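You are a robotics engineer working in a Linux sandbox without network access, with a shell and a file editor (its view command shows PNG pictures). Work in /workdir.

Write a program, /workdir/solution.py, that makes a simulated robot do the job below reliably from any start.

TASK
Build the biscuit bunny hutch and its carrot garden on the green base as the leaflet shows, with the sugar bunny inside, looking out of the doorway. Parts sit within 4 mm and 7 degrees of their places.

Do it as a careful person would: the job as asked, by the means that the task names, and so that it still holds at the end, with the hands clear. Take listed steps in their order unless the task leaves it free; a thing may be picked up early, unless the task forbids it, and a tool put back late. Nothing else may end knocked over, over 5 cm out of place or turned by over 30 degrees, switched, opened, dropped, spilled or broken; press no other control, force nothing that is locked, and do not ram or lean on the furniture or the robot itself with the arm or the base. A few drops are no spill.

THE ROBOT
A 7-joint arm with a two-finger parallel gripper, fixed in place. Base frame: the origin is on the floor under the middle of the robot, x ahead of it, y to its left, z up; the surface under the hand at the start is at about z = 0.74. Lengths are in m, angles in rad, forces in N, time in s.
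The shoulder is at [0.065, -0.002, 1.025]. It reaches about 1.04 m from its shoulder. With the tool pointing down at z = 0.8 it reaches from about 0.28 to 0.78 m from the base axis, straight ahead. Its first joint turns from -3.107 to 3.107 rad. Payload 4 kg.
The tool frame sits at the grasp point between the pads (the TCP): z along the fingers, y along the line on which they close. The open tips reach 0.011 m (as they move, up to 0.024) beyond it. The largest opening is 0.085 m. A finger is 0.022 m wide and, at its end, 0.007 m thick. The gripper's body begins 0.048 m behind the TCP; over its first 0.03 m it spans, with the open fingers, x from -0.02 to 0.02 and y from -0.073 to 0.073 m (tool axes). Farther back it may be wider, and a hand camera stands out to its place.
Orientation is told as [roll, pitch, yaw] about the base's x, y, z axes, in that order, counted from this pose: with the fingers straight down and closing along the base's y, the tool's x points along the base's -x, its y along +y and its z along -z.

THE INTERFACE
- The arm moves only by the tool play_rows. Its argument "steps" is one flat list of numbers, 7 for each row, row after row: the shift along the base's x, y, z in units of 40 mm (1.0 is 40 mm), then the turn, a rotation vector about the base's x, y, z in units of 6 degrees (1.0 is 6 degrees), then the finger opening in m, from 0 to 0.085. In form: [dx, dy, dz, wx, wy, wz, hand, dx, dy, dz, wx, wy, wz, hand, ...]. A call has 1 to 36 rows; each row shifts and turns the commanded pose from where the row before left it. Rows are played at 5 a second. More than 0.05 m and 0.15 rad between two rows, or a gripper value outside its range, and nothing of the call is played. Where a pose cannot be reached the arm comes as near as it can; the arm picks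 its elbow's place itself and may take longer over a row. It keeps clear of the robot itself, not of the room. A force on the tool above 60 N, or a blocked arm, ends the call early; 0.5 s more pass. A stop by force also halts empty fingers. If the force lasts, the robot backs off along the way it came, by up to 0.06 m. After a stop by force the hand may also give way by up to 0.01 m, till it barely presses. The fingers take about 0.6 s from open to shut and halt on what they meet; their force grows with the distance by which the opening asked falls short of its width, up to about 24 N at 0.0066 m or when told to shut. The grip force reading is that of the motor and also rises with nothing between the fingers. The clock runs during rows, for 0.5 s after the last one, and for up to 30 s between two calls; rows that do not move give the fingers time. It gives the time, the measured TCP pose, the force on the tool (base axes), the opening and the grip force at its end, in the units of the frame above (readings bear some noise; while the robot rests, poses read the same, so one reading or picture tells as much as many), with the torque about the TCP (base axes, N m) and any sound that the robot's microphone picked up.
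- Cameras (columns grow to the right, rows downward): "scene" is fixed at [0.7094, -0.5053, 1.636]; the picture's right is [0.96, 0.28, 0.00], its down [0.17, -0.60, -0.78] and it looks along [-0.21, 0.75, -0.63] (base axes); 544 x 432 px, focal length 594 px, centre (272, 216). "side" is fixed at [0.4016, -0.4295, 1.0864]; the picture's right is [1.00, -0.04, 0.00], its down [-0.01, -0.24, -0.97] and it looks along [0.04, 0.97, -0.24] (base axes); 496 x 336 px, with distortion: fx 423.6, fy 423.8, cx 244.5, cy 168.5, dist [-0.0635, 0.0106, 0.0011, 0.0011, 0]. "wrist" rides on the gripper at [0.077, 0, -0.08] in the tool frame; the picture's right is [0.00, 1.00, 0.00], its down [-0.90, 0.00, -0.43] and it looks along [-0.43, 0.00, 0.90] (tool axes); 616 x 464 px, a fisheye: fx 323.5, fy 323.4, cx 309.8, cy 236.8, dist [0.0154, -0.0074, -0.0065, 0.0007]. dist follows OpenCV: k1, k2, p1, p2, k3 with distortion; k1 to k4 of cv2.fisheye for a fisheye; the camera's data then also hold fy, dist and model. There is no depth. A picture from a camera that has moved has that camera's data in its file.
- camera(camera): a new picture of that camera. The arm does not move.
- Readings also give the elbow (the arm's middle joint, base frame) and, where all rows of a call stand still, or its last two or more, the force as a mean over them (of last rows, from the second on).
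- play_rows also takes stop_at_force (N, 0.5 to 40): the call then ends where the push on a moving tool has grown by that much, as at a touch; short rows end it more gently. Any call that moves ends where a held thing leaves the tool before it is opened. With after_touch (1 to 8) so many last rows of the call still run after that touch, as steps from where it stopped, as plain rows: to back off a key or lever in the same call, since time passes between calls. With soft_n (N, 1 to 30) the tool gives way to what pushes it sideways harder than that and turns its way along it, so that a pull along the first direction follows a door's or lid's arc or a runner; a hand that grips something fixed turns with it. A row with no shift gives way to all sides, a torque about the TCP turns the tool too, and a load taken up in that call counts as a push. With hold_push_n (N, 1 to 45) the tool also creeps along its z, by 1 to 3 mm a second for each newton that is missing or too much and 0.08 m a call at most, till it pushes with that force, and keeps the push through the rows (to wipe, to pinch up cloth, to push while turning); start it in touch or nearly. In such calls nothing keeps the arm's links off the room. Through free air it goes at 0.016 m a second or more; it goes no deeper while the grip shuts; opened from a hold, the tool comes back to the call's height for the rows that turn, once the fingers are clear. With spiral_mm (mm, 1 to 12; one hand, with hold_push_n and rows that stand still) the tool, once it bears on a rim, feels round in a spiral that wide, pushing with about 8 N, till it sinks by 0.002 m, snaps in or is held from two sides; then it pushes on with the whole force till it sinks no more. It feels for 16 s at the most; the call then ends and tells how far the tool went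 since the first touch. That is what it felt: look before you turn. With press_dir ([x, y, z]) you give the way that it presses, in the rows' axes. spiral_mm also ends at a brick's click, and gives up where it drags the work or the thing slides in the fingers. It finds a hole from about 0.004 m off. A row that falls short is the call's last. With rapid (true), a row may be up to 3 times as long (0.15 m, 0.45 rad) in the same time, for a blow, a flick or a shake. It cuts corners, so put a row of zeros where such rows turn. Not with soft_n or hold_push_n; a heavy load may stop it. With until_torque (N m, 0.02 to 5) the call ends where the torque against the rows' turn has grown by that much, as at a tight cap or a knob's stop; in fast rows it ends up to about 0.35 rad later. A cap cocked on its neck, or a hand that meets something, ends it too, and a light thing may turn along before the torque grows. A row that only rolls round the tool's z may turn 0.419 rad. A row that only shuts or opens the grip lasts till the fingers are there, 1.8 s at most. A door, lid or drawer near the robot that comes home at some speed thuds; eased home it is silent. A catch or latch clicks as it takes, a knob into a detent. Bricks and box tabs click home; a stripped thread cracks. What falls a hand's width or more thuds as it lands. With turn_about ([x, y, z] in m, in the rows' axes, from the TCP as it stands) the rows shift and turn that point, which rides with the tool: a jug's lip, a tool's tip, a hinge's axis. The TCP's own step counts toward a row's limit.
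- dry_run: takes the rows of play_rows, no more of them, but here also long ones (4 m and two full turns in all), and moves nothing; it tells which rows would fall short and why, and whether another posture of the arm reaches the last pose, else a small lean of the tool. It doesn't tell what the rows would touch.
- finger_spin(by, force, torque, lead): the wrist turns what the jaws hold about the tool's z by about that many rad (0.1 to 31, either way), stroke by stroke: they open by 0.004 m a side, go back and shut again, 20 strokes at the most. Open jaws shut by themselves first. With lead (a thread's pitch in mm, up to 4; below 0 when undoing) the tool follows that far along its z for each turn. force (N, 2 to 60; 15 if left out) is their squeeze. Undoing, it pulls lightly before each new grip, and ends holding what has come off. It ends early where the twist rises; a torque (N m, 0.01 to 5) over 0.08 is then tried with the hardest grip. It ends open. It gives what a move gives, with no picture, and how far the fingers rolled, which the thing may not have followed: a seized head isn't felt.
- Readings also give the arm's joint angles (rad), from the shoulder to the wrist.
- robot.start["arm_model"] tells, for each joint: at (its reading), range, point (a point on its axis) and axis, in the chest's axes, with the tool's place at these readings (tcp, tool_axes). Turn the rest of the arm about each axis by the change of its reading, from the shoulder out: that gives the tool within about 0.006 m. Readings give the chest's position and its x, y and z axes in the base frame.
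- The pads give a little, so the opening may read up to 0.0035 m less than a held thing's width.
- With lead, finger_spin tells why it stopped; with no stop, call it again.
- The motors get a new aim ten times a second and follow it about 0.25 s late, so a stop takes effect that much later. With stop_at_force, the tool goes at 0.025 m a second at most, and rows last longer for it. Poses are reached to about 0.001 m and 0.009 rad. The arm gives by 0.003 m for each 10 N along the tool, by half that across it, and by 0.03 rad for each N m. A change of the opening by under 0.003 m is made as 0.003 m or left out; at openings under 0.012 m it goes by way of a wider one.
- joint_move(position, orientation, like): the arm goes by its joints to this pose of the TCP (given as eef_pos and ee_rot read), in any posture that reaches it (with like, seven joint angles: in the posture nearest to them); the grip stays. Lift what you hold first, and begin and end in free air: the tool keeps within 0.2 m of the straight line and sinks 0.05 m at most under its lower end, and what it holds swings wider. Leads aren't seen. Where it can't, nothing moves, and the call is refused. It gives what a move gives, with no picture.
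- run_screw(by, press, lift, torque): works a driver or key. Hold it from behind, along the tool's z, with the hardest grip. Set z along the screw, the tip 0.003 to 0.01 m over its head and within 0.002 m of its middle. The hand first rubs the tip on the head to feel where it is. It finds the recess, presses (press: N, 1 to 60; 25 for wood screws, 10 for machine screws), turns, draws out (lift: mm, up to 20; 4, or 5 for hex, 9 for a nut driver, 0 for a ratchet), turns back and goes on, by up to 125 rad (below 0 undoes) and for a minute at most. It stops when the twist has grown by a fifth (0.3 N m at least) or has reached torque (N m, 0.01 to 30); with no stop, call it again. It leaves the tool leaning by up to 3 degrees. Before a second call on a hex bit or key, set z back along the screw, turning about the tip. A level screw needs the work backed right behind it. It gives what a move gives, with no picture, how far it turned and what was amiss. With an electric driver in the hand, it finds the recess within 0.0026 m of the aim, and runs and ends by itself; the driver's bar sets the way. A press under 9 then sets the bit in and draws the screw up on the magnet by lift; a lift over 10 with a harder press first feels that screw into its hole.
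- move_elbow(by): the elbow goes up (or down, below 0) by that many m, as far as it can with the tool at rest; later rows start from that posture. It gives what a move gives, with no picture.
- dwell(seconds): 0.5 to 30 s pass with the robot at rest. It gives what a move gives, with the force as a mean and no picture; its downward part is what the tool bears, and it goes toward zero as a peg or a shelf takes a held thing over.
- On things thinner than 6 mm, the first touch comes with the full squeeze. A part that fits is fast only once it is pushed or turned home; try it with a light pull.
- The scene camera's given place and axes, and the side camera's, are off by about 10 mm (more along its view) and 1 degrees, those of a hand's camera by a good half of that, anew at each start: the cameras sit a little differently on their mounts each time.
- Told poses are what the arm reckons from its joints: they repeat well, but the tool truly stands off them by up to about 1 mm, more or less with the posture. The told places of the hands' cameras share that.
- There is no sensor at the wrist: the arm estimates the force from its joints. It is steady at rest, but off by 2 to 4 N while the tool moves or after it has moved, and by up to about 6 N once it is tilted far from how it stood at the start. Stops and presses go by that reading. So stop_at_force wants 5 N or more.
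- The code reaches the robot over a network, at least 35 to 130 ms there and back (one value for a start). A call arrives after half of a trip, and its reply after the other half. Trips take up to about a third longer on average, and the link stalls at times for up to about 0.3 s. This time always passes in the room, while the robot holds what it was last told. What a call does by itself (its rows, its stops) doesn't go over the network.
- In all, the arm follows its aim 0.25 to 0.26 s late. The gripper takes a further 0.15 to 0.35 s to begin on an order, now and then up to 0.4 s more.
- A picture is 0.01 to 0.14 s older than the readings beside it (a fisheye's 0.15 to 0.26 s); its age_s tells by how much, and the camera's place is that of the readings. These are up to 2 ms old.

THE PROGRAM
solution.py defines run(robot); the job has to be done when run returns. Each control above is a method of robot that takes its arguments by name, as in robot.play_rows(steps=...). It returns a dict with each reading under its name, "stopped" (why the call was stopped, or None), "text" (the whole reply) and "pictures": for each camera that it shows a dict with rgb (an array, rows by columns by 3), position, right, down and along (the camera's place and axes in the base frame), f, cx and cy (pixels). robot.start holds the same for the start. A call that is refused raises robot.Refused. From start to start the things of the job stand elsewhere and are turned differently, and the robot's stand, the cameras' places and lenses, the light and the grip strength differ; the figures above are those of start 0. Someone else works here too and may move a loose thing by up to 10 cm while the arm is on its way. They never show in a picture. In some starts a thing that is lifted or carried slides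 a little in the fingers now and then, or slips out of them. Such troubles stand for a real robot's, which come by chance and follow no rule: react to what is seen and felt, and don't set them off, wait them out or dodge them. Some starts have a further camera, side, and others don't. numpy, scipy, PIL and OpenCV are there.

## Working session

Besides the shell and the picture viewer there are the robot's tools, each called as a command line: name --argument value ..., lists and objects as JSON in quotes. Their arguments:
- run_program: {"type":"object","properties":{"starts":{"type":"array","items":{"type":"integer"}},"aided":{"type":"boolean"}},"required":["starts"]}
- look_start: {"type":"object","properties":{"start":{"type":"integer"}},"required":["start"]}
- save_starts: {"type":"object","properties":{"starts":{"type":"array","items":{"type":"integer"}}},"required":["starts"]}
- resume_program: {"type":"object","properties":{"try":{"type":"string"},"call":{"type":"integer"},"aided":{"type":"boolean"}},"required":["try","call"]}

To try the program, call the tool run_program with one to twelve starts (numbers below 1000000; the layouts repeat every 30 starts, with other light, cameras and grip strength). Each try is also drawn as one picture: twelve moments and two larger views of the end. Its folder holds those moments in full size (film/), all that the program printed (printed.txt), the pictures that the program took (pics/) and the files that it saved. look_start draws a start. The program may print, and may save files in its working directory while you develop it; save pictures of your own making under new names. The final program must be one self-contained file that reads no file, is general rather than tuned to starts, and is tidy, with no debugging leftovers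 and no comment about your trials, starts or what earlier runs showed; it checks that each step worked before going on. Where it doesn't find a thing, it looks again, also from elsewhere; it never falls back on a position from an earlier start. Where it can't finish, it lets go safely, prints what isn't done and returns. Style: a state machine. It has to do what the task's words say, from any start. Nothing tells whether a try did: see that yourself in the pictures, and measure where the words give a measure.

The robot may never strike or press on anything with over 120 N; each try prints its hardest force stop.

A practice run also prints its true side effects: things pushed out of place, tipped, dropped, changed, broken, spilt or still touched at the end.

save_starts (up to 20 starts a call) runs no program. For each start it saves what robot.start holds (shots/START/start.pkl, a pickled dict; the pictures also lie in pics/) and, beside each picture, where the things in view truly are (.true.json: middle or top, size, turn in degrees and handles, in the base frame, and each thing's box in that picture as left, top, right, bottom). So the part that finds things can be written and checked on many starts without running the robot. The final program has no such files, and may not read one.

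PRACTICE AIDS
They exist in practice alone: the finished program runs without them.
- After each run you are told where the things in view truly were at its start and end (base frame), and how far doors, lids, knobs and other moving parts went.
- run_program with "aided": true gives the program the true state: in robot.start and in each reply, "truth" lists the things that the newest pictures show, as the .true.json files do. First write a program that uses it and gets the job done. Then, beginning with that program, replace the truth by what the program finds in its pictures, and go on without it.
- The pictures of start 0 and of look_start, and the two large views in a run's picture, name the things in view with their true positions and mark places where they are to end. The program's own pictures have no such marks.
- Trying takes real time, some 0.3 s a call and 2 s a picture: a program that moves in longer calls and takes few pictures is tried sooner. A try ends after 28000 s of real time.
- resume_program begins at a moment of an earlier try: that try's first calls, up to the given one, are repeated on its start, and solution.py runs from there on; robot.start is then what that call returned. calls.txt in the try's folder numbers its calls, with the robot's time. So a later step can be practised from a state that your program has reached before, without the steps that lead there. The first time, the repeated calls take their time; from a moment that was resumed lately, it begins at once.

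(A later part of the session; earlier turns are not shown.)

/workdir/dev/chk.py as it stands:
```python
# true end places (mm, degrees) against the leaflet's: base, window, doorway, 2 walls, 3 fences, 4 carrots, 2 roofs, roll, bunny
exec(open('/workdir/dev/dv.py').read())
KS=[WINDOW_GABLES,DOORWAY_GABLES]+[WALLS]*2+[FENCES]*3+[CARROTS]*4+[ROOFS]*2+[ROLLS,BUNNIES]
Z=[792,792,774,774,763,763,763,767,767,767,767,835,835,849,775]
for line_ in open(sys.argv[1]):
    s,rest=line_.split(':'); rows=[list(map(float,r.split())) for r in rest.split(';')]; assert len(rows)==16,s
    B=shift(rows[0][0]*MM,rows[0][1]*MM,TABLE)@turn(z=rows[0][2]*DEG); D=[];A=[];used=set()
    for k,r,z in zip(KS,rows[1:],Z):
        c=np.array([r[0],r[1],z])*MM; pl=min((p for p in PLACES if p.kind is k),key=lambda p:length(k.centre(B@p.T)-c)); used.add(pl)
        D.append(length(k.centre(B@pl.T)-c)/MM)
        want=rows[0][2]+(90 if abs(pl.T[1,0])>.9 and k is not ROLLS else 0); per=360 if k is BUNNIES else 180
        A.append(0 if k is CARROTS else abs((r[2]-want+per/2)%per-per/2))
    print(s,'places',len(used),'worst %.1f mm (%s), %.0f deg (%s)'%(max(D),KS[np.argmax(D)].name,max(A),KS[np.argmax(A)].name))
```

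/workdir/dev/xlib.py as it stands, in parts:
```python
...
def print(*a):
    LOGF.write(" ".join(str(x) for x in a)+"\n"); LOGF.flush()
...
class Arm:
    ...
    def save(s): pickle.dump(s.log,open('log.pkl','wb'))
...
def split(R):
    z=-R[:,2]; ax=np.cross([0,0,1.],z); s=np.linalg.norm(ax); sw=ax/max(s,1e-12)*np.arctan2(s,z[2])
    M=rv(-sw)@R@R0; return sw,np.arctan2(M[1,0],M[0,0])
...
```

run_program --starts '[330,331,332,333,334,335,336,337,338,339]' --aided false

```text
start 330: the program ran to its end; ended at 806 s after 447 calls; force stops 0; side effects: none; picture: runs/038_start330/film.png
truly, at the start (base frame, m): garden base middle [0.47, 0.513, 0.748], turned -45.0 degrees; window gable middle [0.318, 0.679, 0.792], turned -41.0 degrees; doorway gable middle [0.285, 0.641, 0.792], turned -41.0 degrees; biscuit wall middle [0.252, 0.603, 0.774], turned -41.0 degrees; biscuit wall middle [0.219, 0.566, 0.774], turned -41.0 degrees; sugar fence middle [0.661, 0.378, 0.763], turned -45.0 degrees; sugar fence middle [0.634, 0.351, 0.763], turned -45.0 degrees; sugar fence middle [0.607, 0.325, 0.763], turned -45.0 degrees; marzipan carrot middle [0.563, 0.385, 0.763], turned -120.0 degrees; marzipan carrot middle [0.768, 0.367, 0.763], turned -140.0 degrees; marzipan carrot middle [0.426, 0.372, 0.768], turned 110.0 degrees; marzipan carrot middle [0.607, 0.193, 0.763], turned -137.0 degrees; biscuit roof middle [0.31, 0.483, 0.757], turned 139.0 degrees; biscuit roof middle [0.361, 0.416, 0.757], turned -43.0 degrees; wafer roll middle [0.519, 0.197, 0.746], turned -123.0 degrees; sugar bunny middle [0.507, 0.313, 0.761], turned 49.0 degrees
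truly, at the end (base frame, m): garden base middle [0.47, 0.513, 0.748], turned -45.0 degrees; window gable middle [0.454, 0.58, 0.792], turned -46.0 degrees; doorway gable middle [0.401, 0.529, 0.792], turned -46.0 degrees; biscuit wall middle [0.456, 0.528, 0.774], turned -135.0 degrees; biscuit wall middle [0.4, 0.582, 0.774], turned -135.0 degrees; sugar fence middle [0.479, 0.433, 0.763], turned 135.0 degrees; sugar fence middle [0.55, 0.504, 0.763], turned 135.0 degrees; sugar fence middle [0.549, 0.433, 0.763], turned -135.0 degrees; marzipan carrot middle [0.541, 0.47, 0.767], turned -120.0 degrees; marzipan carrot middle [0.513, 0.441, 0.767], turned -94.0 degrees; marzipan carrot middle [0.512, 0.498, 0.767], turned -85.0 degrees; marzipan carrot middle [0.486, 0.471, 0.767], turned 43.0 degrees; biscuit roof middle [0.448, 0.532, 0.835], turned 134.0 degrees; biscuit roof middle [0.406, 0.576, 0.835], turned 134.0 degrees; wafer roll middle [0.428, 0.555, 0.849], turned -46.0 degrees; sugar bunny middle [0.425, 0.551, 0.775], turned -45.0 degrees
The hutch and its garden are built.

start 331: the program ran to its end; ended at 790 s after 444 calls; force stops 0; side effects: none; picture: runs/038_start331/film.png
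truly, at the start (base frame, m): garden base middle [0.4, 0.583, 0.748], turned -45.0 degrees; window gable middle [0.227, 0.79, 0.792], turned -38.0 degrees; doorway gable middle [0.196, 0.751, 0.792], turned -38.0 degrees; biscuit wall middle [0.165, 0.712, 0.774], turned -38.0 degrees; biscuit wall middle [0.133, 0.672, 0.774], turned -38.0 degrees; sugar fence middle [0.603, 0.452, 0.763], turned -50.0 degrees; sugar fence middle [0.574, 0.427, 0.763], turned -50.0 degrees; sugar fence middle [0.545, 0.403, 0.763], turned -50.0 degrees; marzipan carrot middle [0.422, 0.269, 0.763], turned 128.0 degrees; marzipan carrot middle [0.384, 0.442, 0.768], turned 1.0 degrees; marzipan carrot middle [0.664, 0.353, 0.763], turned 166.0 degrees; marzipan carrot middle [0.611, 0.298, 0.763], turned 29.0 degrees; biscuit roof middle [0.188, 0.523, 0.757], turned -127.0 degrees; biscuit roof middle [0.283, 0.488, 0.757], turned -45.0 degrees; wafer roll middle [0.292, 0.369, 0.746], turned 59.0 degrees; sugar bunny middle [0.091, 0.625, 0.765], turned 118.0 degrees
truly, at the end (base frame, m): garden base middle [0.399, 0.583, 0.748], turned -45.0 degrees; window gable middle [0.384, 0.651, 0.792], turned -46.0 degrees; doorway gable middle [0.331, 0.6, 0.792], turned -46.0 degrees; biscuit wall middle [0.384, 0.598, 0.774], turned 45.0 degrees; biscuit wall middle [0.329, 0.653, 0.774], turned -135.0 degrees; sugar fence middle [0.479, 0.574, 0.763], turned -45.0 degrees; sugar fence middle [0.408, 0.503, 0.763], turned 135.0 degrees; sugar fence middle [0.478, 0.502, 0.763], turned 45.0 degrees; marzipan carrot middle [0.414, 0.541, 0.767], turned -53.0 degrees; marzipan carrot middle [0.44, 0.567, 0.767], turned 165.0 degrees; marzipan carrot middle [0.442, 0.512, 0.767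], turned -149.0 degrees; marzipan carrot middle [0.469, 0.54, 0.767], turned 29.0 degrees; biscuit roof middle [0.336, 0.647, 0.835], turned -46.0 degrees; biscuit roof middle [0.378, 0.603, 0.835], turned 134.0 degrees; wafer roll middle [0.357, 0.625, 0.849], turned 134.0 degrees; sugar bunny middle [0.354, 0.621, 0.775], turned -44.0 degrees
The hutch and its garden are built.

start 332: the program ran to its end; ended at 1311 s after 655 calls; force stops 0; side effects: none; picture: runs/038_start332/film.png
truly, at the start (base frame, m): garden base middle [0.47, 0.513, 0.748], turned -45.0 degrees; window gable middle [0.328, 0.689, 0.792], turned -53.0 degrees; doorway gable middle [0.288, 0.659, 0.792], turned -53.0 degrees; biscuit wall middle [0.248, 0.628, 0.774], turned -53.0 degrees; biscuit wall middle [0.209, 0.598, 0.774], turned -53.0 degrees; sugar fence middle [0.684, 0.375, 0.763], turned -48.0 degrees; sugar fence middle [0.655, 0.349, 0.763], turned -48.0 degrees; sugar fence middle [0.627, 0.324, 0.763], turned -48.0 degrees; marzipan carrot middle [0.474, 0.354, 0.768], turned 148.0 degrees; marzipan carrot middle [0.622, 0.237, 0.763], turned 48.0 degrees; marzipan carrot middle [0.479, 0.294, 0.763], turned 150.0 degrees; marzipan carrot middle [0.756, 0.34, 0.747], turned -150.0 degrees; biscuit roof middle [0.293, 0.477, 0.757], turned -45.0 degrees; biscuit roof middle [0.354, 0.417, 0.757], turned -45.0 degrees; wafer roll middle [0.502, 0.201, 0.746], turned 93.0 degrees; sugar bunny middle [0.407, 0.296, 0.77], turned -33.0 degrees
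truly, at the end (base frame, m): garden base middle [0.47, 0.512, 0.748], turned -45.0 degrees; window gable middle [0.455, 0.58, 0.792], turned -45.0 degrees; doorway gable middle [0.403, 0.528, 0.792], turned 135.0 degrees; biscuit wall middle [0.456, 0.527, 0.774], turned 45.0 degrees; biscuit wall middle [0.4, 0.583, 0.774], turned -135.0 degrees; sugar fence middle [0.479, 0.433, 0.763], turned -45.0 degrees; sugar fence middle [0.55, 0.433, 0.763], turned -135.0 degrees; sugar fence middle [0.55, 0.503, 0.763], turned 135.0 degrees; marzipan carrot middle [0.486, 0.47, 0.767], turned -32.0 degrees; marzipan carrot middle [0.513, 0.442, 0.767], turned 93.0 degrees; marzipan carrot middle [0.541, 0.469, 0.767], turned 150.0 degrees; marzipan carrot middle [0.513, 0.497, 0.767], turned 0.0 degrees; biscuit roof middle [0.407, 0.576, 0.835], turned 135.0 degrees; biscuit roof middle [0.451, 0.533, 0.835], turned 135.0 degrees; wafer roll middle [0.429, 0.554, 0.849], turned 135.0 degrees; sugar bunny middle [0.426, 0.552, 0.775], turned -45.0 degrees
The hutch and its garden are built.

start 333: the program ran to its end; ended at 772 s after 431 calls; force stops 0; side effects: none; picture: runs/038_start333/film.png
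truly, at the start (base frame, m): garden base middle [0.4, 0.513, 0.748], turned -45.0 degrees; window gable middle [0.241, 0.659, 0.792], turned -49.0 degrees; doorway gable middle [0.204, 0.626, 0.792], turned -49.0 degrees; biscuit wall middle [0.166, 0.593, 0.774], turned -49.0 degrees; biscuit wall middle [0.128, 0.56, 0.774], turned -49.0 degrees; sugar fence middle [0.59, 0.378, 0.763], turned -45.0 degrees; sugar fence middle [0.564, 0.351, 0.763], turned -45.0 degrees; sugar fence middle [0.537, 0.325, 0.763], turned -45.0 degrees; marzipan carrot middle [0.662, 0.251, 0.763], turned -100.0 degrees; marzipan carrot middle [0.678, 0.34, 0.763], turned 159.0 degrees; marzipan carrot middle [0.302, 0.286, 0.763], turned -171.0 degrees; marzipan carrot middle [0.521, 0.42, 0.763], turned 129.0 degrees; biscuit roof middle [0.227, 0.473, 0.757], turned -45.0 degrees; biscuit roof middle [0.324, 0.401, 0.757], turned 76.0 degrees; wafer roll middle [0.381, 0.257, 0.749], turned 32.0 degrees; sugar bunny middle [0.451, 0.175, 0.765], turned -24.0 degrees
truly, at the end (base frame, m): garden base middle [0.4, 0.513, 0.748], turned -45.0 degrees; window gable middle [0.384, 0.581, 0.792], turned -45.0 degrees; doorway gable middle [0.33, 0.529, 0.792], turned -46.0 degrees; biscuit wall middle [0.385, 0.528, 0.774], turned -135.0 degrees; biscuit wall middle [0.329, 0.582, 0.774], turned -135.0 degrees; sugar fence middle [0.408, 0.434, 0.763], turned 135.0 degrees; sugar fence middle [0.479, 0.434, 0.763], turned -135.0 degrees; sugar fence middle [0.479, 0.504, 0.763], turned 135.0 degrees; marzipan carrot middle [0.469, 0.469, 0.767], turned -100.0 degrees; marzipan carrot middle [0.443, 0.442, 0.767], turned -155.0 degrees; marzipan carrot middle [0.414, 0.47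, 0.767], turned -21.0 degrees; marzipan carrot middle [0.441, 0.498, 0.767], turned -82.0 degrees; biscuit roof middle [0.337, 0.578, 0.835], turned 134.0 degrees; biscuit roof middle [0.378, 0.533, 0.835], turned 134.0 degrees; wafer roll middle [0.357, 0.556, 0.849], turned 134.0 degrees; sugar bunny middle [0.354, 0.551, 0.775], turned -45.0 degrees
The hutch and its garden are built.

start 334: the program ran to its end; ended at 1083 s after 573 calls; force stops 0; side effects: none; picture: runs/038_start334/film.png
truly, at the start (base frame, m): garden base middle [0.506, 0.477, 0.748], turned -45.0 degrees; window gable middle [0.346, 0.654, 0.792], turned -54.0 degrees; doorway gable middle [0.306, 0.624, 0.792], turned -54.0 degrees; biscuit wall middle [0.266, 0.595, 0.774], turned -54.0 degrees; biscuit wall middle [0.226, 0.565, 0.774], turned -54.0 degrees; sugar fence middle [0.697, 0.343, 0.763], turned -45.0 degrees; sugar fence middle [0.67, 0.316, 0.763], turned -45.0 degrees; sugar fence middle [0.643, 0.289, 0.763], turned -45.0 degrees; marzipan carrot middle [0.799, 0.345, 0.763], turned -36.0 degrees; marzipan carrot middle [0.569, 0.314, 0.763], turned -5.0 degrees; marzipan carrot middle [0.42, 0.344, 0.768], turned -49.0 degrees; marzipan carrot middle [0.804, 0.243, 0.763], turned -87.0 degrees; biscuit roof middle [0.336, 0.455, 0.757], turned -47.0 degrees; biscuit roof middle [0.394, 0.393, 0.757], turned -47.0 degrees; wafer roll middle [0.36, 0.302, 0.746], turned -144.0 degrees; sugar bunny middle [0.482, 0.214, 0.765], turned 71.0 degrees
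truly, at the end (base frame, m): garden base middle [0.506, 0.477, 0.748], turned -45.0 degrees; window gable middle [0.489, 0.546, 0.792], turned 135.0 degrees; doorway gable middle [0.437, 0.494, 0.792], turned 135.0 degrees; biscuit wall middle [0.491, 0.492, 0.774], turned -135.0 degrees; biscuit wall middle [0.435, 0.547, 0.774], turned 45.0 degrees; sugar fence middle [0.514, 0.397, 0.763], turned 135.0 degrees; sugar fence middle [0.586, 0.468, 0.763], turned 135.0 degrees; sugar fence middle [0.585, 0.397, 0.763], turned -135.0 degrees; marzipan carrot middle [0.549, 0.406, 0.767], turned -5.0 degrees; marzipan carrot middle [0.52, 0.434, 0.767], turned -179.0 degrees; marzipan carrot middle [0.547, 0.462, 0.767], turned 101.0 degrees; marzipan carrot middle [0.576, 0.434, 0.767], turned -161.0 degrees; biscuit roof middle [0.484, 0.498, 0.835], turned 134.0 degrees; biscuit roof middle [0.44, 0.541, 0.835], turned 134.0 degrees; wafer roll middle [0.463, 0.52, 0.849], turned -46.0 degrees; sugar bunny middle [0.46, 0.515, 0.775], turned -44.0 degrees
The hutch and its garden are built.

start 335: the program ran to its end; ended at 766 s after 430 calls; force stops 0; side effects: none; picture: runs/038_start335/film.png
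truly, at the start (base frame, m): garden base middle [0.377, 0.517, 0.748], turned -45.0 degrees; window gable middle [0.201, 0.696, 0.792], turned -47.0 degrees; doorway gable middle [0.165, 0.662, 0.792], turned -47.0 degrees; biscuit wall middle [0.128, 0.628, 0.774], turned -47.0 degrees; biscuit wall middle [0.091, 0.594, 0.774], turned -47.0 degrees; sugar fence middle [0.566, 0.378, 0.763], turned -40.0 degrees; sugar fence middle [0.542, 0.349, 0.763], turned -40.0 degrees; sugar fence middle [0.518, 0.319, 0.763], turned -40.0 degrees; marzipan carrot middle [0.533, 0.178, 0.763], turned 58.0 degrees; marzipan carrot middle [0.661, 0.326, 0.763], turned -60.0 degrees; marzipan carrot middle [0.7, 0.434, 0.763], turned 84.0 degrees; marzipan carrot middle [0.328, 0.257, 0.763], turned -7.0 degrees; biscuit roof middle [0.223, 0.477, 0.757], turned -45.0 degrees; biscuit roof middle [0.283, 0.417, 0.757], turned -45.0 degrees; wafer roll middle [0.33, 0.37, 0.751], turned -45.0 degrees; sugar bunny middle [0.395, 0.223, 0.765], turned 161.0 degrees
truly, at the end (base frame, m): garden base middle [0.377, 0.517, 0.748], turned -45.0 degrees; window gable middle [0.362, 0.586, 0.792], turned -46.0 degrees; doorway gable middle [0.308, 0.535, 0.792], turned -46.0 degrees; biscuit wall middle [0.362, 0.533, 0.774], turned -136.0 degrees; biscuit wall middle [0.307, 0.587, 0.774], turned -136.0 degrees; sugar fence middle [0.456, 0.508, 0.763], turned 135.0 degrees; sugar fence middle [0.455, 0.437, 0.763], turned -135.0 degrees; sugar fence middle [0.384, 0.438, 0.763], turned 135.0 degrees; marzipan carrot middle [0.391, 0.474, 0.767], turned -121.0 degrees; marzipan carrot middle [0.445, 0.474, 0.767], turned -60.0 degrees; marzipan carrot middle [0.419, 0.446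, 0.767], turned -141.0 degrees; marzipan carrot middle [0.418, 0.501, 0.767], turned 145.0 degrees; biscuit roof middle [0.355, 0.538, 0.835], turned -47.0 degrees; biscuit roof middle [0.313, 0.581, 0.835], turned 133.0 degrees; wafer roll middle [0.334, 0.56, 0.849], turned -47.0 degrees; sugar bunny middle [0.331, 0.556, 0.775], turned -46.0 degrees
The hutch and its garden are built.

start 336: the program ran to its end; ended at 816 s after 445 calls; force stops 0; side effects: none; picture: runs/038_start336/film.png
truly, at the start (base frame, m): garden base middle [0.475, 0.499, 0.748], turned -40.0 degrees; window gable middle [0.33, 0.696, 0.792], turned -52.0 degrees; doorway gable middle [0.291, 0.665, 0.792], turned -52.0 degrees; biscuit wall middle [0.251, 0.635, 0.774], turned -52.0 degrees; biscuit wall middle [0.211, 0.604, 0.774], turned -52.0 degrees; sugar fence middle [0.661, 0.378, 0.763], turned -45.0 degrees; sugar fence middle [0.634, 0.351, 0.763], turned -45.0 degrees; sugar fence middle [0.607, 0.325, 0.763], turned -45.0 degrees; marzipan carrot middle [0.472, 0.226, 0.763], turned -180.0 degrees; marzipan carrot middle [0.674, 0.303, 0.763], turned -90.0 degrees; marzipan carrot middle [0.436, 0.354, 0.768], turned -118.0 degrees; marzipan carrot middle [0.635, 0.223, 0.763], turned -153.0 degrees; biscuit roof middle [0.293, 0.477, 0.757], turned -45.0 degrees; biscuit roof middle [0.331, 0.39, 0.757], turned -68.0 degrees; wafer roll middle [0.383, 0.289, 0.749], turned 18.0 degrees; sugar bunny middle [0.183, 0.512, 0.765], turned 28.0 degrees
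truly, at the end (base frame, m): garden base middle [0.475, 0.499, 0.748], turned -40.0 degrees; window gable middle [0.454, 0.566, 0.792], turned 139.0 degrees; doorway gable middle [0.406, 0.511, 0.792], turned 139.0 degrees; biscuit wall middle [0.459, 0.513, 0.774], turned 50.0 degrees; biscuit wall middle [0.4, 0.563, 0.774], turned 50.0 degrees; sugar fence middle [0.489, 0.421, 0.763], turned 140.0 degrees; sugar fence middle [0.56, 0.428, 0.763], turned -130.0 degrees; sugar fence middle [0.554, 0.497, 0.763], turned 140.0 degrees; marzipan carrot middle [0.523, 0.434, 0.767], turned -44.0 degrees; marzipan carrot middle [0.548, 0.462, 0.767], turned -90.0 degrees; marzipan carrot middle [0.493, 0.46, 0.767], turned 62.0 degrees; marzipan carrot middle [0.517, 0.488, 0.767], turned 12.0 degrees; biscuit roof middle [0.452, 0.518, 0.835], turned -41.0 degrees; biscuit roof middle [0.407, 0.559, 0.835], turned -41.0 degrees; wafer roll middle [0.43, 0.538, 0.849], turned 139.0 degrees; sugar bunny middle [0.426, 0.535, 0.775], turned -39.0 degrees
The hutch and its garden are built.

start 337: the program ran to its end; ended at 1035 s after 527 calls; force stops 0; side effects: none; picture: runs/038_start337/film.png
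truly, at the start (base frame, m): garden base middle [0.416, 0.494, 0.748], turned -46.0 degrees; window gable middle [0.251, 0.668, 0.792], turned -52.0 degrees; doorway gable middle [0.212, 0.637, 0.792], turned -52.0 degrees; biscuit wall middle [0.172, 0.606, 0.774], turned -52.0 degrees; biscuit wall middle [0.133, 0.575, 0.774], turned -52.0 degrees; sugar fence middle [0.623, 0.316, 0.763], turned -46.0 degrees; sugar fence middle [0.595, 0.29, 0.763], turned -46.0 degrees; sugar fence middle [0.568, 0.264, 0.763], turned -46.0 degrees; marzipan carrot middle [0.648, 0.197, 0.763], turned 17.0 degrees; marzipan carrot middle [0.692, 0.202, 0.763], turned -115.0 degrees; marzipan carrot middle [0.619, 0.164, 0.763], turned 73.0 degrees; marzipan carrot middle [0.512, 0.297, 0.763], turned 176.0 degrees; biscuit roof middle [0.249, 0.433, 0.757], turned -44.0 degrees; biscuit roof middle [0.31, 0.374, 0.757], turned -44.0 degrees; wafer roll middle [0.355, 0.311, 0.751], turned -43.0 degrees; sugar bunny middle [0.472, 0.266, 0.758], turned -107.0 degrees
truly, at the end (base frame, m): garden base middle [0.415, 0.493, 0.748], turned -47.0 degrees; window gable middle [0.401, 0.562, 0.792], turned 133.0 degrees; doorway gable middle [0.347, 0.511, 0.792], turned 133.0 degrees; biscuit wall middle [0.4, 0.508, 0.774], turned -137.0 degrees; biscuit wall middle [0.347, 0.564, 0.774], turned -137.0 degrees; sugar fence middle [0.492, 0.412, 0.763], turned -137.0 degrees; sugar fence middle [0.494, 0.482, 0.763], turned 133.0 degrees; sugar fence middle [0.421, 0.414, 0.763], turned 133.0 degrees; marzipan carrot middle [0.484, 0.447, 0.767], turned 16.0 degrees; marzipan carrot middle [0.456, 0.421, 0.767], turned -75.0 degrees; marzipan carrot middle [0.457, 0.476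, 0.767], turned -138.0 degrees; marzipan carrot middle [0.428, 0.45, 0.767], turned -3.0 degrees; biscuit roof middle [0.353, 0.559, 0.835], turned -47.0 degrees; biscuit roof middle [0.394, 0.514, 0.835], turned -47.0 degrees; wafer roll middle [0.374, 0.537, 0.849], turned -47.0 degrees; sugar bunny middle [0.369, 0.534, 0.775], turned -47.0 degrees
The hutch and its garden are built.

start 338: the program ran to its end; ended at 801 s after 440 calls; force stops 0; side effects: none; picture: runs/038_start338/film.png
truly, at the start (base frame, m): garden base middle [0.545, 0.23, 0.748], turned -90.0 degrees; window gable middle [0.569, 0.474, 0.792], turned -86.0 degrees; doorway gable middle [0.519, 0.471, 0.792], turned -86.0 degrees; biscuit wall middle [0.469, 0.468, 0.774], turned -86.0 degrees; biscuit wall middle [0.419, 0.465, 0.774], turned -86.0 degrees; sugar fence middle [0.585, 0.0, 0.763], turned -90.0 degrees; sugar fence middle [0.547, 0.0, 0.763], turned -90.0 degrees; sugar fence middle [0.509, 0.0, 0.763], turned -90.0 degrees; marzipan carrot middle [0.388, 0.16, 0.768], turned -117.0 degrees; marzipan carrot middle [0.499, -0.107, 0.763], turned 165.0 degrees; marzipan carrot middle [0.484, 0.081, 0.763], turned 171.0 degrees; marzipan carrot middle [0.355, 0.005, 0.763], turned -16.0 degrees; biscuit roof middle [0.395, 0.337, 0.757], turned -62.0 degrees; biscuit roof middle [0.382, 0.244, 0.757], turned -89.0 degrees; wafer roll middle [0.363, 0.461, 0.746], turned -177.0 degrees; sugar bunny middle [0.699, -0.072, 0.765], turned -75.0 degrees
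truly, at the end (base frame, m): garden base middle [0.545, 0.23, 0.748], turned -90.0 degrees; window gable middle [0.581, 0.29, 0.792], turned -91.0 degrees; doorway gable middle [0.507, 0.291, 0.792], turned -90.0 degrees; biscuit wall middle [0.545, 0.252, 0.774], turned 180.0 degrees; biscuit wall middle [0.544, 0.33, 0.774], turned 180.0 degrees; sugar fence middle [0.495, 0.168, 0.763], turned 90.0 degrees; sugar fence middle [0.544, 0.118, 0.763], turned 180.0 degrees; sugar fence middle [0.595, 0.167, 0.763], turned 90.0 degrees; marzipan carrot middle [0.525, 0.19, 0.767], turned 63.0 degrees; marzipan carrot middle [0.564, 0.149, 0.767], turned 165.0 degrees; marzipan carrot middle [0.564, 0.191, 0.767], turned -24.0 degrees; marzipan carrot middle [0.525, 0.15, 0.767], turned 14.0 degrees; biscuit roof middle [0.544, 0.26, 0.835], turned -91.0 degrees; biscuit roof middle [0.546, 0.321, 0.835], turned -91.0 degrees; wafer roll middle [0.545, 0.291, 0.849], turned 89.0 degrees; sugar bunny middle [0.54, 0.29, 0.775], turned -89.0 degrees
The hutch and its garden are built.

start 339: the program ran to its end; ended at 837 s after 460 calls; force stops 0; side effects: none; picture: runs/038_start339/film.png
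truly, at the start (base frame, m): garden base middle [0.434, 0.554, 0.748], turned -45.0 degrees; window gable middle [0.278, 0.728, 0.792], turned -55.0 degrees; doorway gable middle [0.238, 0.699, 0.792], turned -55.0 degrees; biscuit wall middle [0.197, 0.67, 0.774], turned -55.0 degrees; biscuit wall middle [0.156, 0.641, 0.774], turned -55.0 degrees; sugar fence middle [0.615, 0.406, 0.763], turned -50.0 degrees; sugar fence middle [0.586, 0.381, 0.763], turned -50.0 degrees; sugar fence middle [0.557, 0.357, 0.763], turned -50.0 degrees; marzipan carrot middle [0.432, 0.443, 0.755], turned -46.0 degrees; marzipan carrot middle [0.46, 0.231, 0.763], turned 9.0 degrees; marzipan carrot middle [0.606, 0.266, 0.763], turned 123.0 degrees; marzipan carrot middle [0.734, 0.493, 0.763], turned 122.0 degrees; biscuit roof middle [0.257, 0.54, 0.757], turned -54.0 degrees; biscuit roof middle [0.297, 0.424, 0.757], turned 102.0 degrees; wafer roll middle [0.395, 0.285, 0.746], turned 77.0 degrees; sugar bunny middle [0.436, 0.383, 0.77], turned -24.0 degrees
truly, at the end (base frame, m): garden base middle [0.434, 0.554, 0.748], turned -45.0 degrees; window gable middle [0.417, 0.622, 0.792], turned -45.0 degrees; doorway gable middle [0.366, 0.57, 0.792], turned -45.0 degrees; biscuit wall middle [0.418, 0.568, 0.774], turned -135.0 degrees; biscuit wall middle [0.364, 0.624, 0.774], turned 45.0 degrees; sugar fence middle [0.443, 0.475, 0.763], turned -45.0 degrees; sugar fence middle [0.513, 0.474, 0.763], turned -136.0 degrees; sugar fence middle [0.513, 0.546, 0.763], turned -45.0 degrees; marzipan carrot middle [0.477, 0.539, 0.767], turned -17.0 degrees; marzipan carrot middle [0.449, 0.511, 0.767], turned -171.0 degrees; marzipan carrot middle [0.505, 0.511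, 0.767], turned 122.0 degrees; marzipan carrot middle [0.477, 0.484, 0.767], turned 122.0 degrees; biscuit roof middle [0.414, 0.575, 0.835], turned 135.0 degrees; biscuit roof middle [0.37, 0.617, 0.835], turned 135.0 degrees; wafer roll middle [0.392, 0.596, 0.849], turned 135.0 degrees; sugar bunny middle [0.387, 0.593, 0.775], turned -44.0 degrees
The hutch and its garden are built.
```

```bash
cd /workdir && export OMP_NUM_THREADS=1 && md5sum solution.py dev/final_v4.py && cat > dev/end330.txt <<'EOF'
330:470 513 -45;454 580 -46;401 529 -46;456 528 -135;400 582 -135;479 433 135;550 504 135;549 433 -135;541 470;513 441;512 498;486 471;448 532 134;406 576 134;428 555 -46;425 551 -45
331:399 583 -45;384 651 -46;331 600 -46;384 598 45;329 653 -135;479 574 -45;408 503 135;478 502 45;414 541;440 567;442 512;469 540;336 647 -46;378 603 134;357 625 134;354 621 -44
332:470 512 -45;455 580 -45;403 528 135;456 527 45;400 583 -135;479 433 -45;550 433 -135;550 503 135;486 470;513 442;541 469;513 497;407 576 135;451 533 135;429 554 135;426 552 -45
333:400 513 -45;384 581 -45;330 529 -46;385 528 -135;329 582 -135;408 434 135;479 434 -135;479 504 135;469 469;443 442;414 470;441 498;337 578 134;378 533 134;357 556 134;354 551 -45
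334:506 477 -45;489 546 135;437 494 135;491 492 -135;435 547 45;514 397 135;586 468 135;585 397 -135;549 406;520 434;547 462;576 434;484 498 134;440 541 134;463 520 -46;460 515 -44
335:377 517 -45;362 586 -46;308 535 -46;362 533 -136;307 587 -136;456 508 135;455 437 -135;384 438 135;391 474;445 474;419 446;418 501;355 538 -47;313 581 133;334 560 -47;331 556 -46
336:475 499 -40;454 566 139;406 511 139;459 513 50;400 563 50;489 421 140;560 428 -130;554 497 140;523 434;548 462;493 460;517 488;452 518 -41;407 559 -41;430 538 139;426 535 -39
337:415 493 -47;401 562 133;347 511 133;400 508 -137;347 564 -137;492 412 -137;494 482 133;421 414 133;484 447;456 421;457 476;428 450;353 559 -47;394 514 -47;374 537 -47;369 534 -47
338:545 230 -90;581 290 -91;507 291 -90;545 252 180;544 330 180;495 168 90;544 118 180;595 167 90;525 190;564 149;564 191;525 150;544 260 -91;546 321 -91;545 291 89;540 290 -89
339:434 554 -45;417 622 -45;366 570 -45;418 568 -135;364 624 45;443 475 -45;513 474 -136;513 546 -45;477 539;449 511;505 511;477 484;414 575 135;370 617 135;392 596 135;387 593 -44
EOF
python dev/chk.py dev/end330.txt; ls runs/038_start332 runs/038_start332/film; for s in 330 331 332 333 334 335 336 337 338 339; do echo "$s: $(cat runs/038_start$s/printed.txt)"; done; head -20 runs/038_start332/calls.txt
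```

```text
8fdaf536edc2074804d683cf742faf6b  solution.py
8fdaf536edc2074804d683cf742faf6b  dev/final_v4.py
330 places 15 worst 2.2 mm (biscuit roof), 1 deg (window gable)
331 places 15 worst 1.8 mm (sugar fence), 1 deg (window gable)
332 places 15 worst 1.8 mm (biscuit roof), 0 deg (window gable)
333 places 15 worst 1.7 mm (sugar bunny), 1 deg (doorway gable)
334 places 15 worst 2.0 mm (biscuit roof), 1 deg (biscuit roof)
335 places 15 worst 2.1 mm (marzipan carrot), 2 deg (biscuit roof)
336 places 15 worst 2.3 mm (biscuit roof), 1 deg (window gable)
337 places 15 worst 2.1 mm (sugar bunny), 0 deg (window gable)
338 places 15 worst 1.5 mm (doorway gable), 1 deg (window gable)
339 places 15 worst 1.8 mm (sugar bunny), 1 deg (sugar fence)
runs/038_start332:
calls.txt
film
film.png
pics
printed.txt
solution.py

runs/038_start332/film:
00_0s.png
01_32s.png
02_102s.png
03_148s.png
04_209s.png
05_296s.png
06_461s.png
07_647s.png
08_839s.png
09_982s.png
10_1155s.png
11_1311s.png
330: The hutch and its garden are built.
331: The hutch and its garden are built.
332: The hutch and its garden are built.
333: The hutch and its garden are built.
334: The hutch and its garden are built.
335: The hutch and its garden are built.
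336: The hutch and its garden are built.
337: The hutch and its garden are built.
338: The hutch and its garden are built.
339: The hutch and its garden are built.
1 0.1 s camera
2 3.8 s play_rows
3 3.9 s camera
4 5.5 s play_rows
5 5.6 s camera
6 8.0 s play_rows
7 8.1 s camera
8 11.3 s play_rows
9 11.4 s camera
10 14.8 s play_rows
11 14.8 s camera
12 18.9 s play_rows
13 18.9 s camera
14 21.6 s play_rows
15 21.6 s camera
16 24.2 s play_rows
17 24.3 s camera
18 27.5 s play_rows
19 27.6 s camera
20 31.6 s play_rows
```

View /workdir/runs/038_start332/film.png

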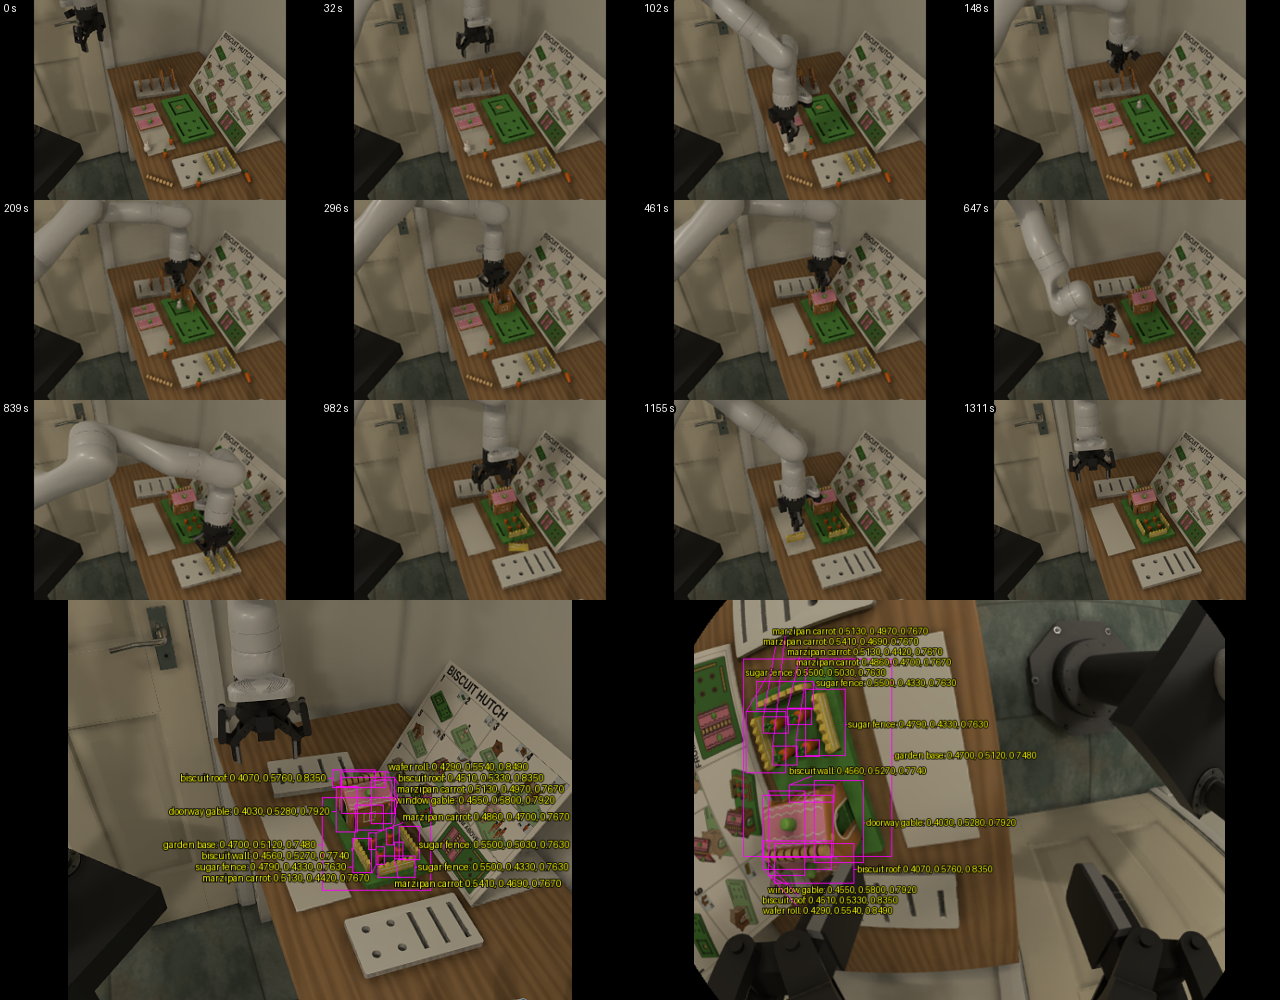

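View /workdir/runs/038_start334/film.png

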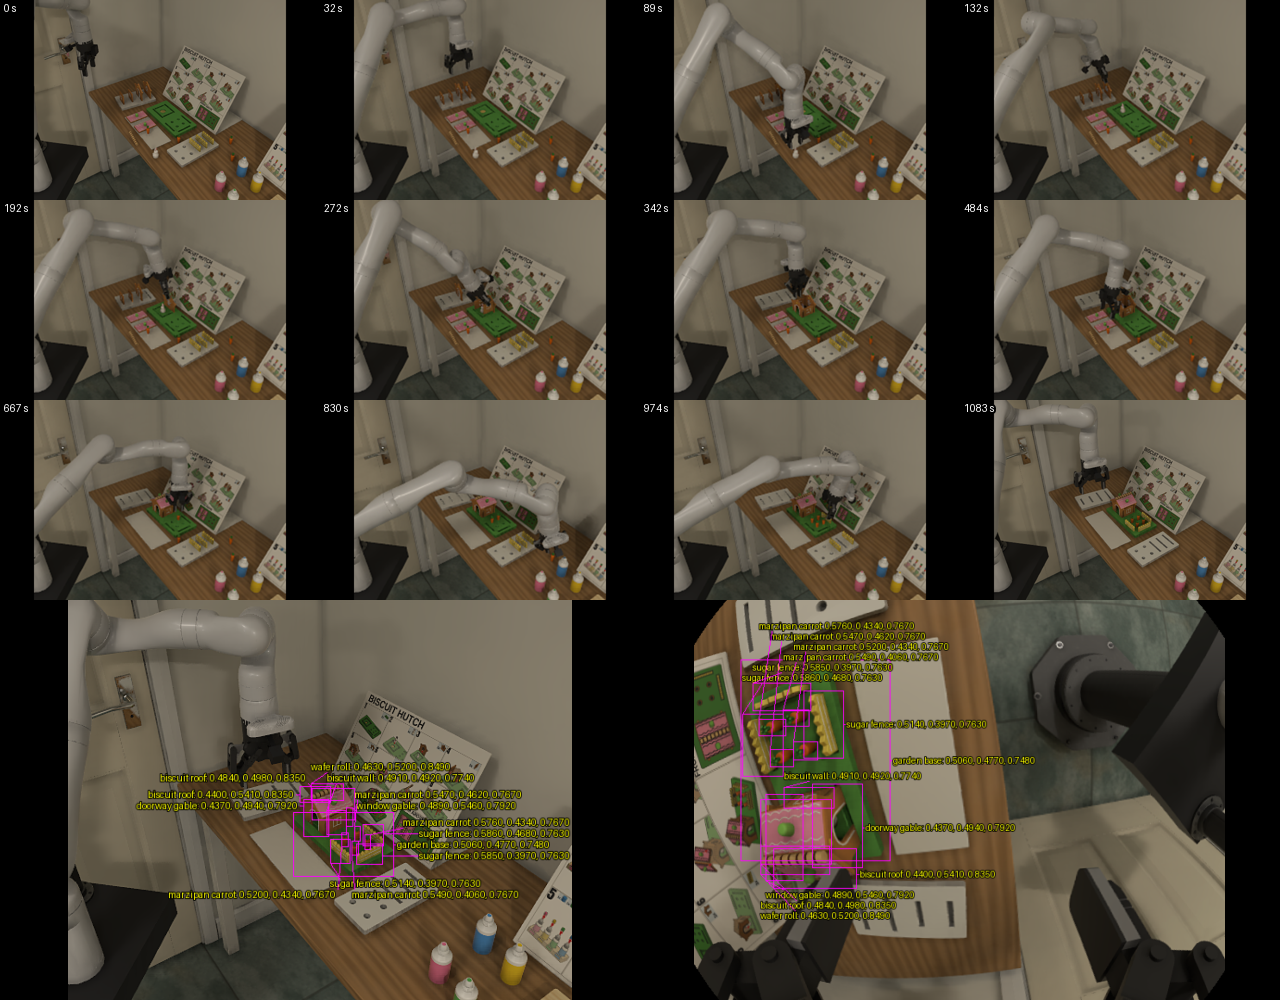

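View /workdir/runs/038_start337/film.png

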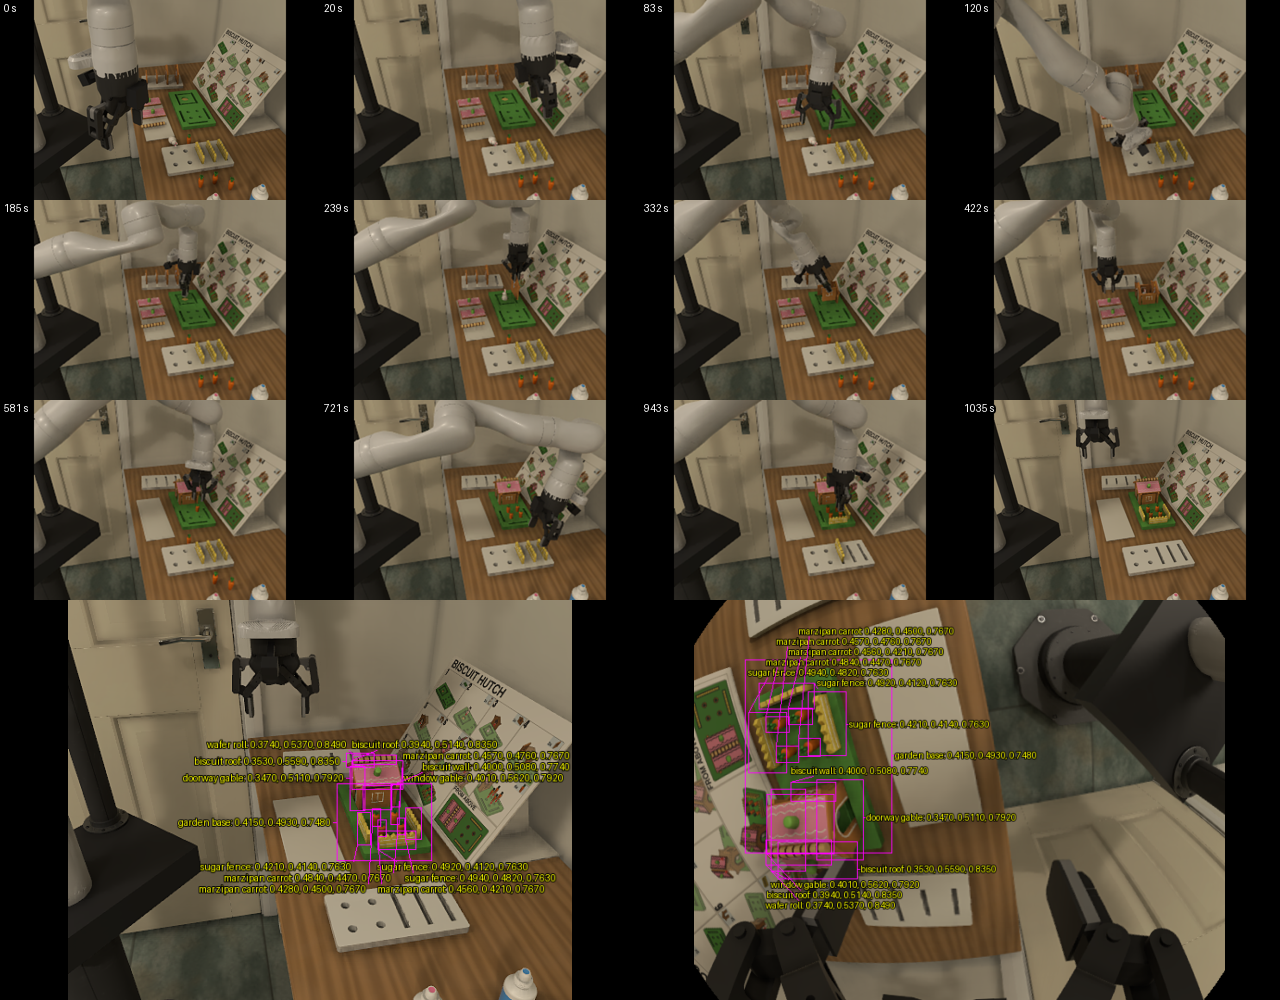

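```bash
cd /workdir && ls runs/038_start334/pics | head -8; ls runs/038_start334/pics | wc -l; cat runs/038_start334/pics/003_wrist.json 2>/dev/null | head -c 600; echo; cat > dev/t91.py <<'EOF'
# surveys (long chains of move + picture) in runs of the final build
import sys,glob
for d in sorted(glob.glob('/workdir/runs/%s_*'%sys.argv[1])):
    L=[l.split() for l in open(d+'/calls.txt')]; out=[]; n=0; gap=0; first=None; npic=0
    for l in L:
        if l[3]=='camera':
            npic+=1
            if n==0: first=(l[0],l[1],npic)
            n+=1; gap=0
        else:
            gap+=1
            if gap>3:
                if n>=11: out.append('call %s t%s pic%d'%first+' n%d'%n)
                n=0
    print(d[-3:],L[-1][1],set(l[3] for l in L)-{'camera','play_rows'},out)
EOF
python dev/t91.py 038
```

```text
000_scene.json
000_scene.png
000_side.json
000_side.png
000_wrist.json
000_wrist.png
001_scene.json
001_scene.png
278
{"position": [0.3921, 0.466, 1.0551], "right": [0.6933, 0.7207, -0.0041], "down": [0.6537, -0.6266, 0.4244], "along": [0.3032, -0.2969, -0.9055], "f": 323.5, "cx": 309.8, "cy": 236.8, "fy": 323.4, "dist": [0.0154, -0.0074, -0.0065, 0.0007], "model": "fisheye", "age_s": 0.173}
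330 805.6 set() ['call 1 t0.1 pic1 n19']
331 789.5 set() ['call 1 t0.1 pic1 n19']
332 1310.8 set() ['call 1 t0.1 pic1 n19', 'call 283 t546.9 pic65 n23', 'call 495 t949.4 pic114 n20', 'call 596 t1179.0 pic140 n18']
333 772.2 set() ['call 1 t0.1 pic1 n19']
334 1082.7 set() ['call 1 t0.1 pic1 n19', 'call 215 t411.0 pic52 n18', 'call 370 t704.6 pic89 n18']
335 766.0 set() ['call 1 t0.1 pic1 n19']
336 816.1 set() ['call 1 t0.1 pic1 n19']
337 1035.1 set() ['call 1 t0.1 pic1 n20', 'call 415 t794.8 pic89 n18']
338 800.5 set() ['call 1 t0.1 pic1 n19']
339 836.5 set() ['call 1 t0.1 pic1 n19']
```

```bash
cd /workdir && cat > dev/t92.py <<'EOF'
import sys,glob
from PIL import Image,ImageDraw
rows=[a.split(':') for a in sys.argv[2:]]
W=Image.new('RGB',(5*340,len(rows)*256))
for j,(run,ids) in enumerate(rows):
    for i,n in enumerate(ids.split(',')):
        f=glob.glob('/workdir/runs/*start%s/pics/%03d_wrist.png'%(run,int(n)))
        if not f: continue
        im=Image.open(sorted(f)[-1]).convert('RGB').resize((340,256),Image.LANCZOS).point(lambda v:min(255,v*1.4))
        ImageDraw.Draw(im).text((4,4),'%s #%s'%(run,n),fill=(255,255,0)); W.paste(im,(i*340,j*256))
W.save('/workdir/view/'+sys.argv[1])
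EOF
python dev/t92.py a.png 332:63,64,65,66,80 332:112,113,114,115,128 332:138,139,140,141,154 && python dev/t92.py b.png 334:51,52,53,54,67 334:88,89,90,91,104 337:87,88,89,90,103; for r in "332 272 288" "332 484 498" "332 585 599" "334 205 222" "334 362 378" "337 404 420"; do set -- $r; echo "$1: $(sed -n "$2,$3p" runs/038_start$1/calls.txt | awk '{printf "%s@%s%s ", $1,$2,($4=="camera"?"C":"")}')"; done
```

```text
332: 272@520.9 273@525.2 274@526.2 275@527.2 276@528.1 277@530.5 278@532.7 279@534.1 280@536.1 281@544.9 282@546.9 283@546.9C 284@554.9 285@557.2 286@557.3C 287@561.8 288@561.9C 
332: 484@923.1 485@924.0 486@925.0 487@926.0 488@927.8 489@929.6 490@931.7 491@937.7 492@940.1 493@946.9 494@949.3 495@949.4C 496@951.8 497@951.9C 498@955.1 
332: 585@1157.4 586@1158.4 587@1160.7 588@1161.7 589@1162.7 590@1164.7 591@1166.8 592@1168.9 593@1171.3 594@1176.9 595@1178.9 596@1179.0C 597@1181.4 598@1181.4C 599@1184.7 
334: 205@395.9 206@396.9 207@397.9 208@398.9 209@400.7 210@402.9 211@404.3 212@406.7 213@408.7 214@410.9 215@411.0C 216@413.4 217@413.5C 218@416.7 219@416.8C 220@420.2 221@420.2C 222@424.3 
334: 362@690.6 363@691.6 364@693.4 365@695.0 366@696.8 367@699.3 368@702.5 369@704.5 370@704.6C 371@707.0 372@707.1C 373@710.5 374@710.5C 375@714.2 376@714.2C 377@718.3 378@718.3C 
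337: 404@774.7 405@777.1 406@778.1 407@779.2 408@780.2 409@782.2 410@784.4 411@786.5 412@789.0 413@792.4 414@794.6 415@794.8C 416@797.2 417@797.3C 418@800.6 419@800.7C 420@804.1 
```

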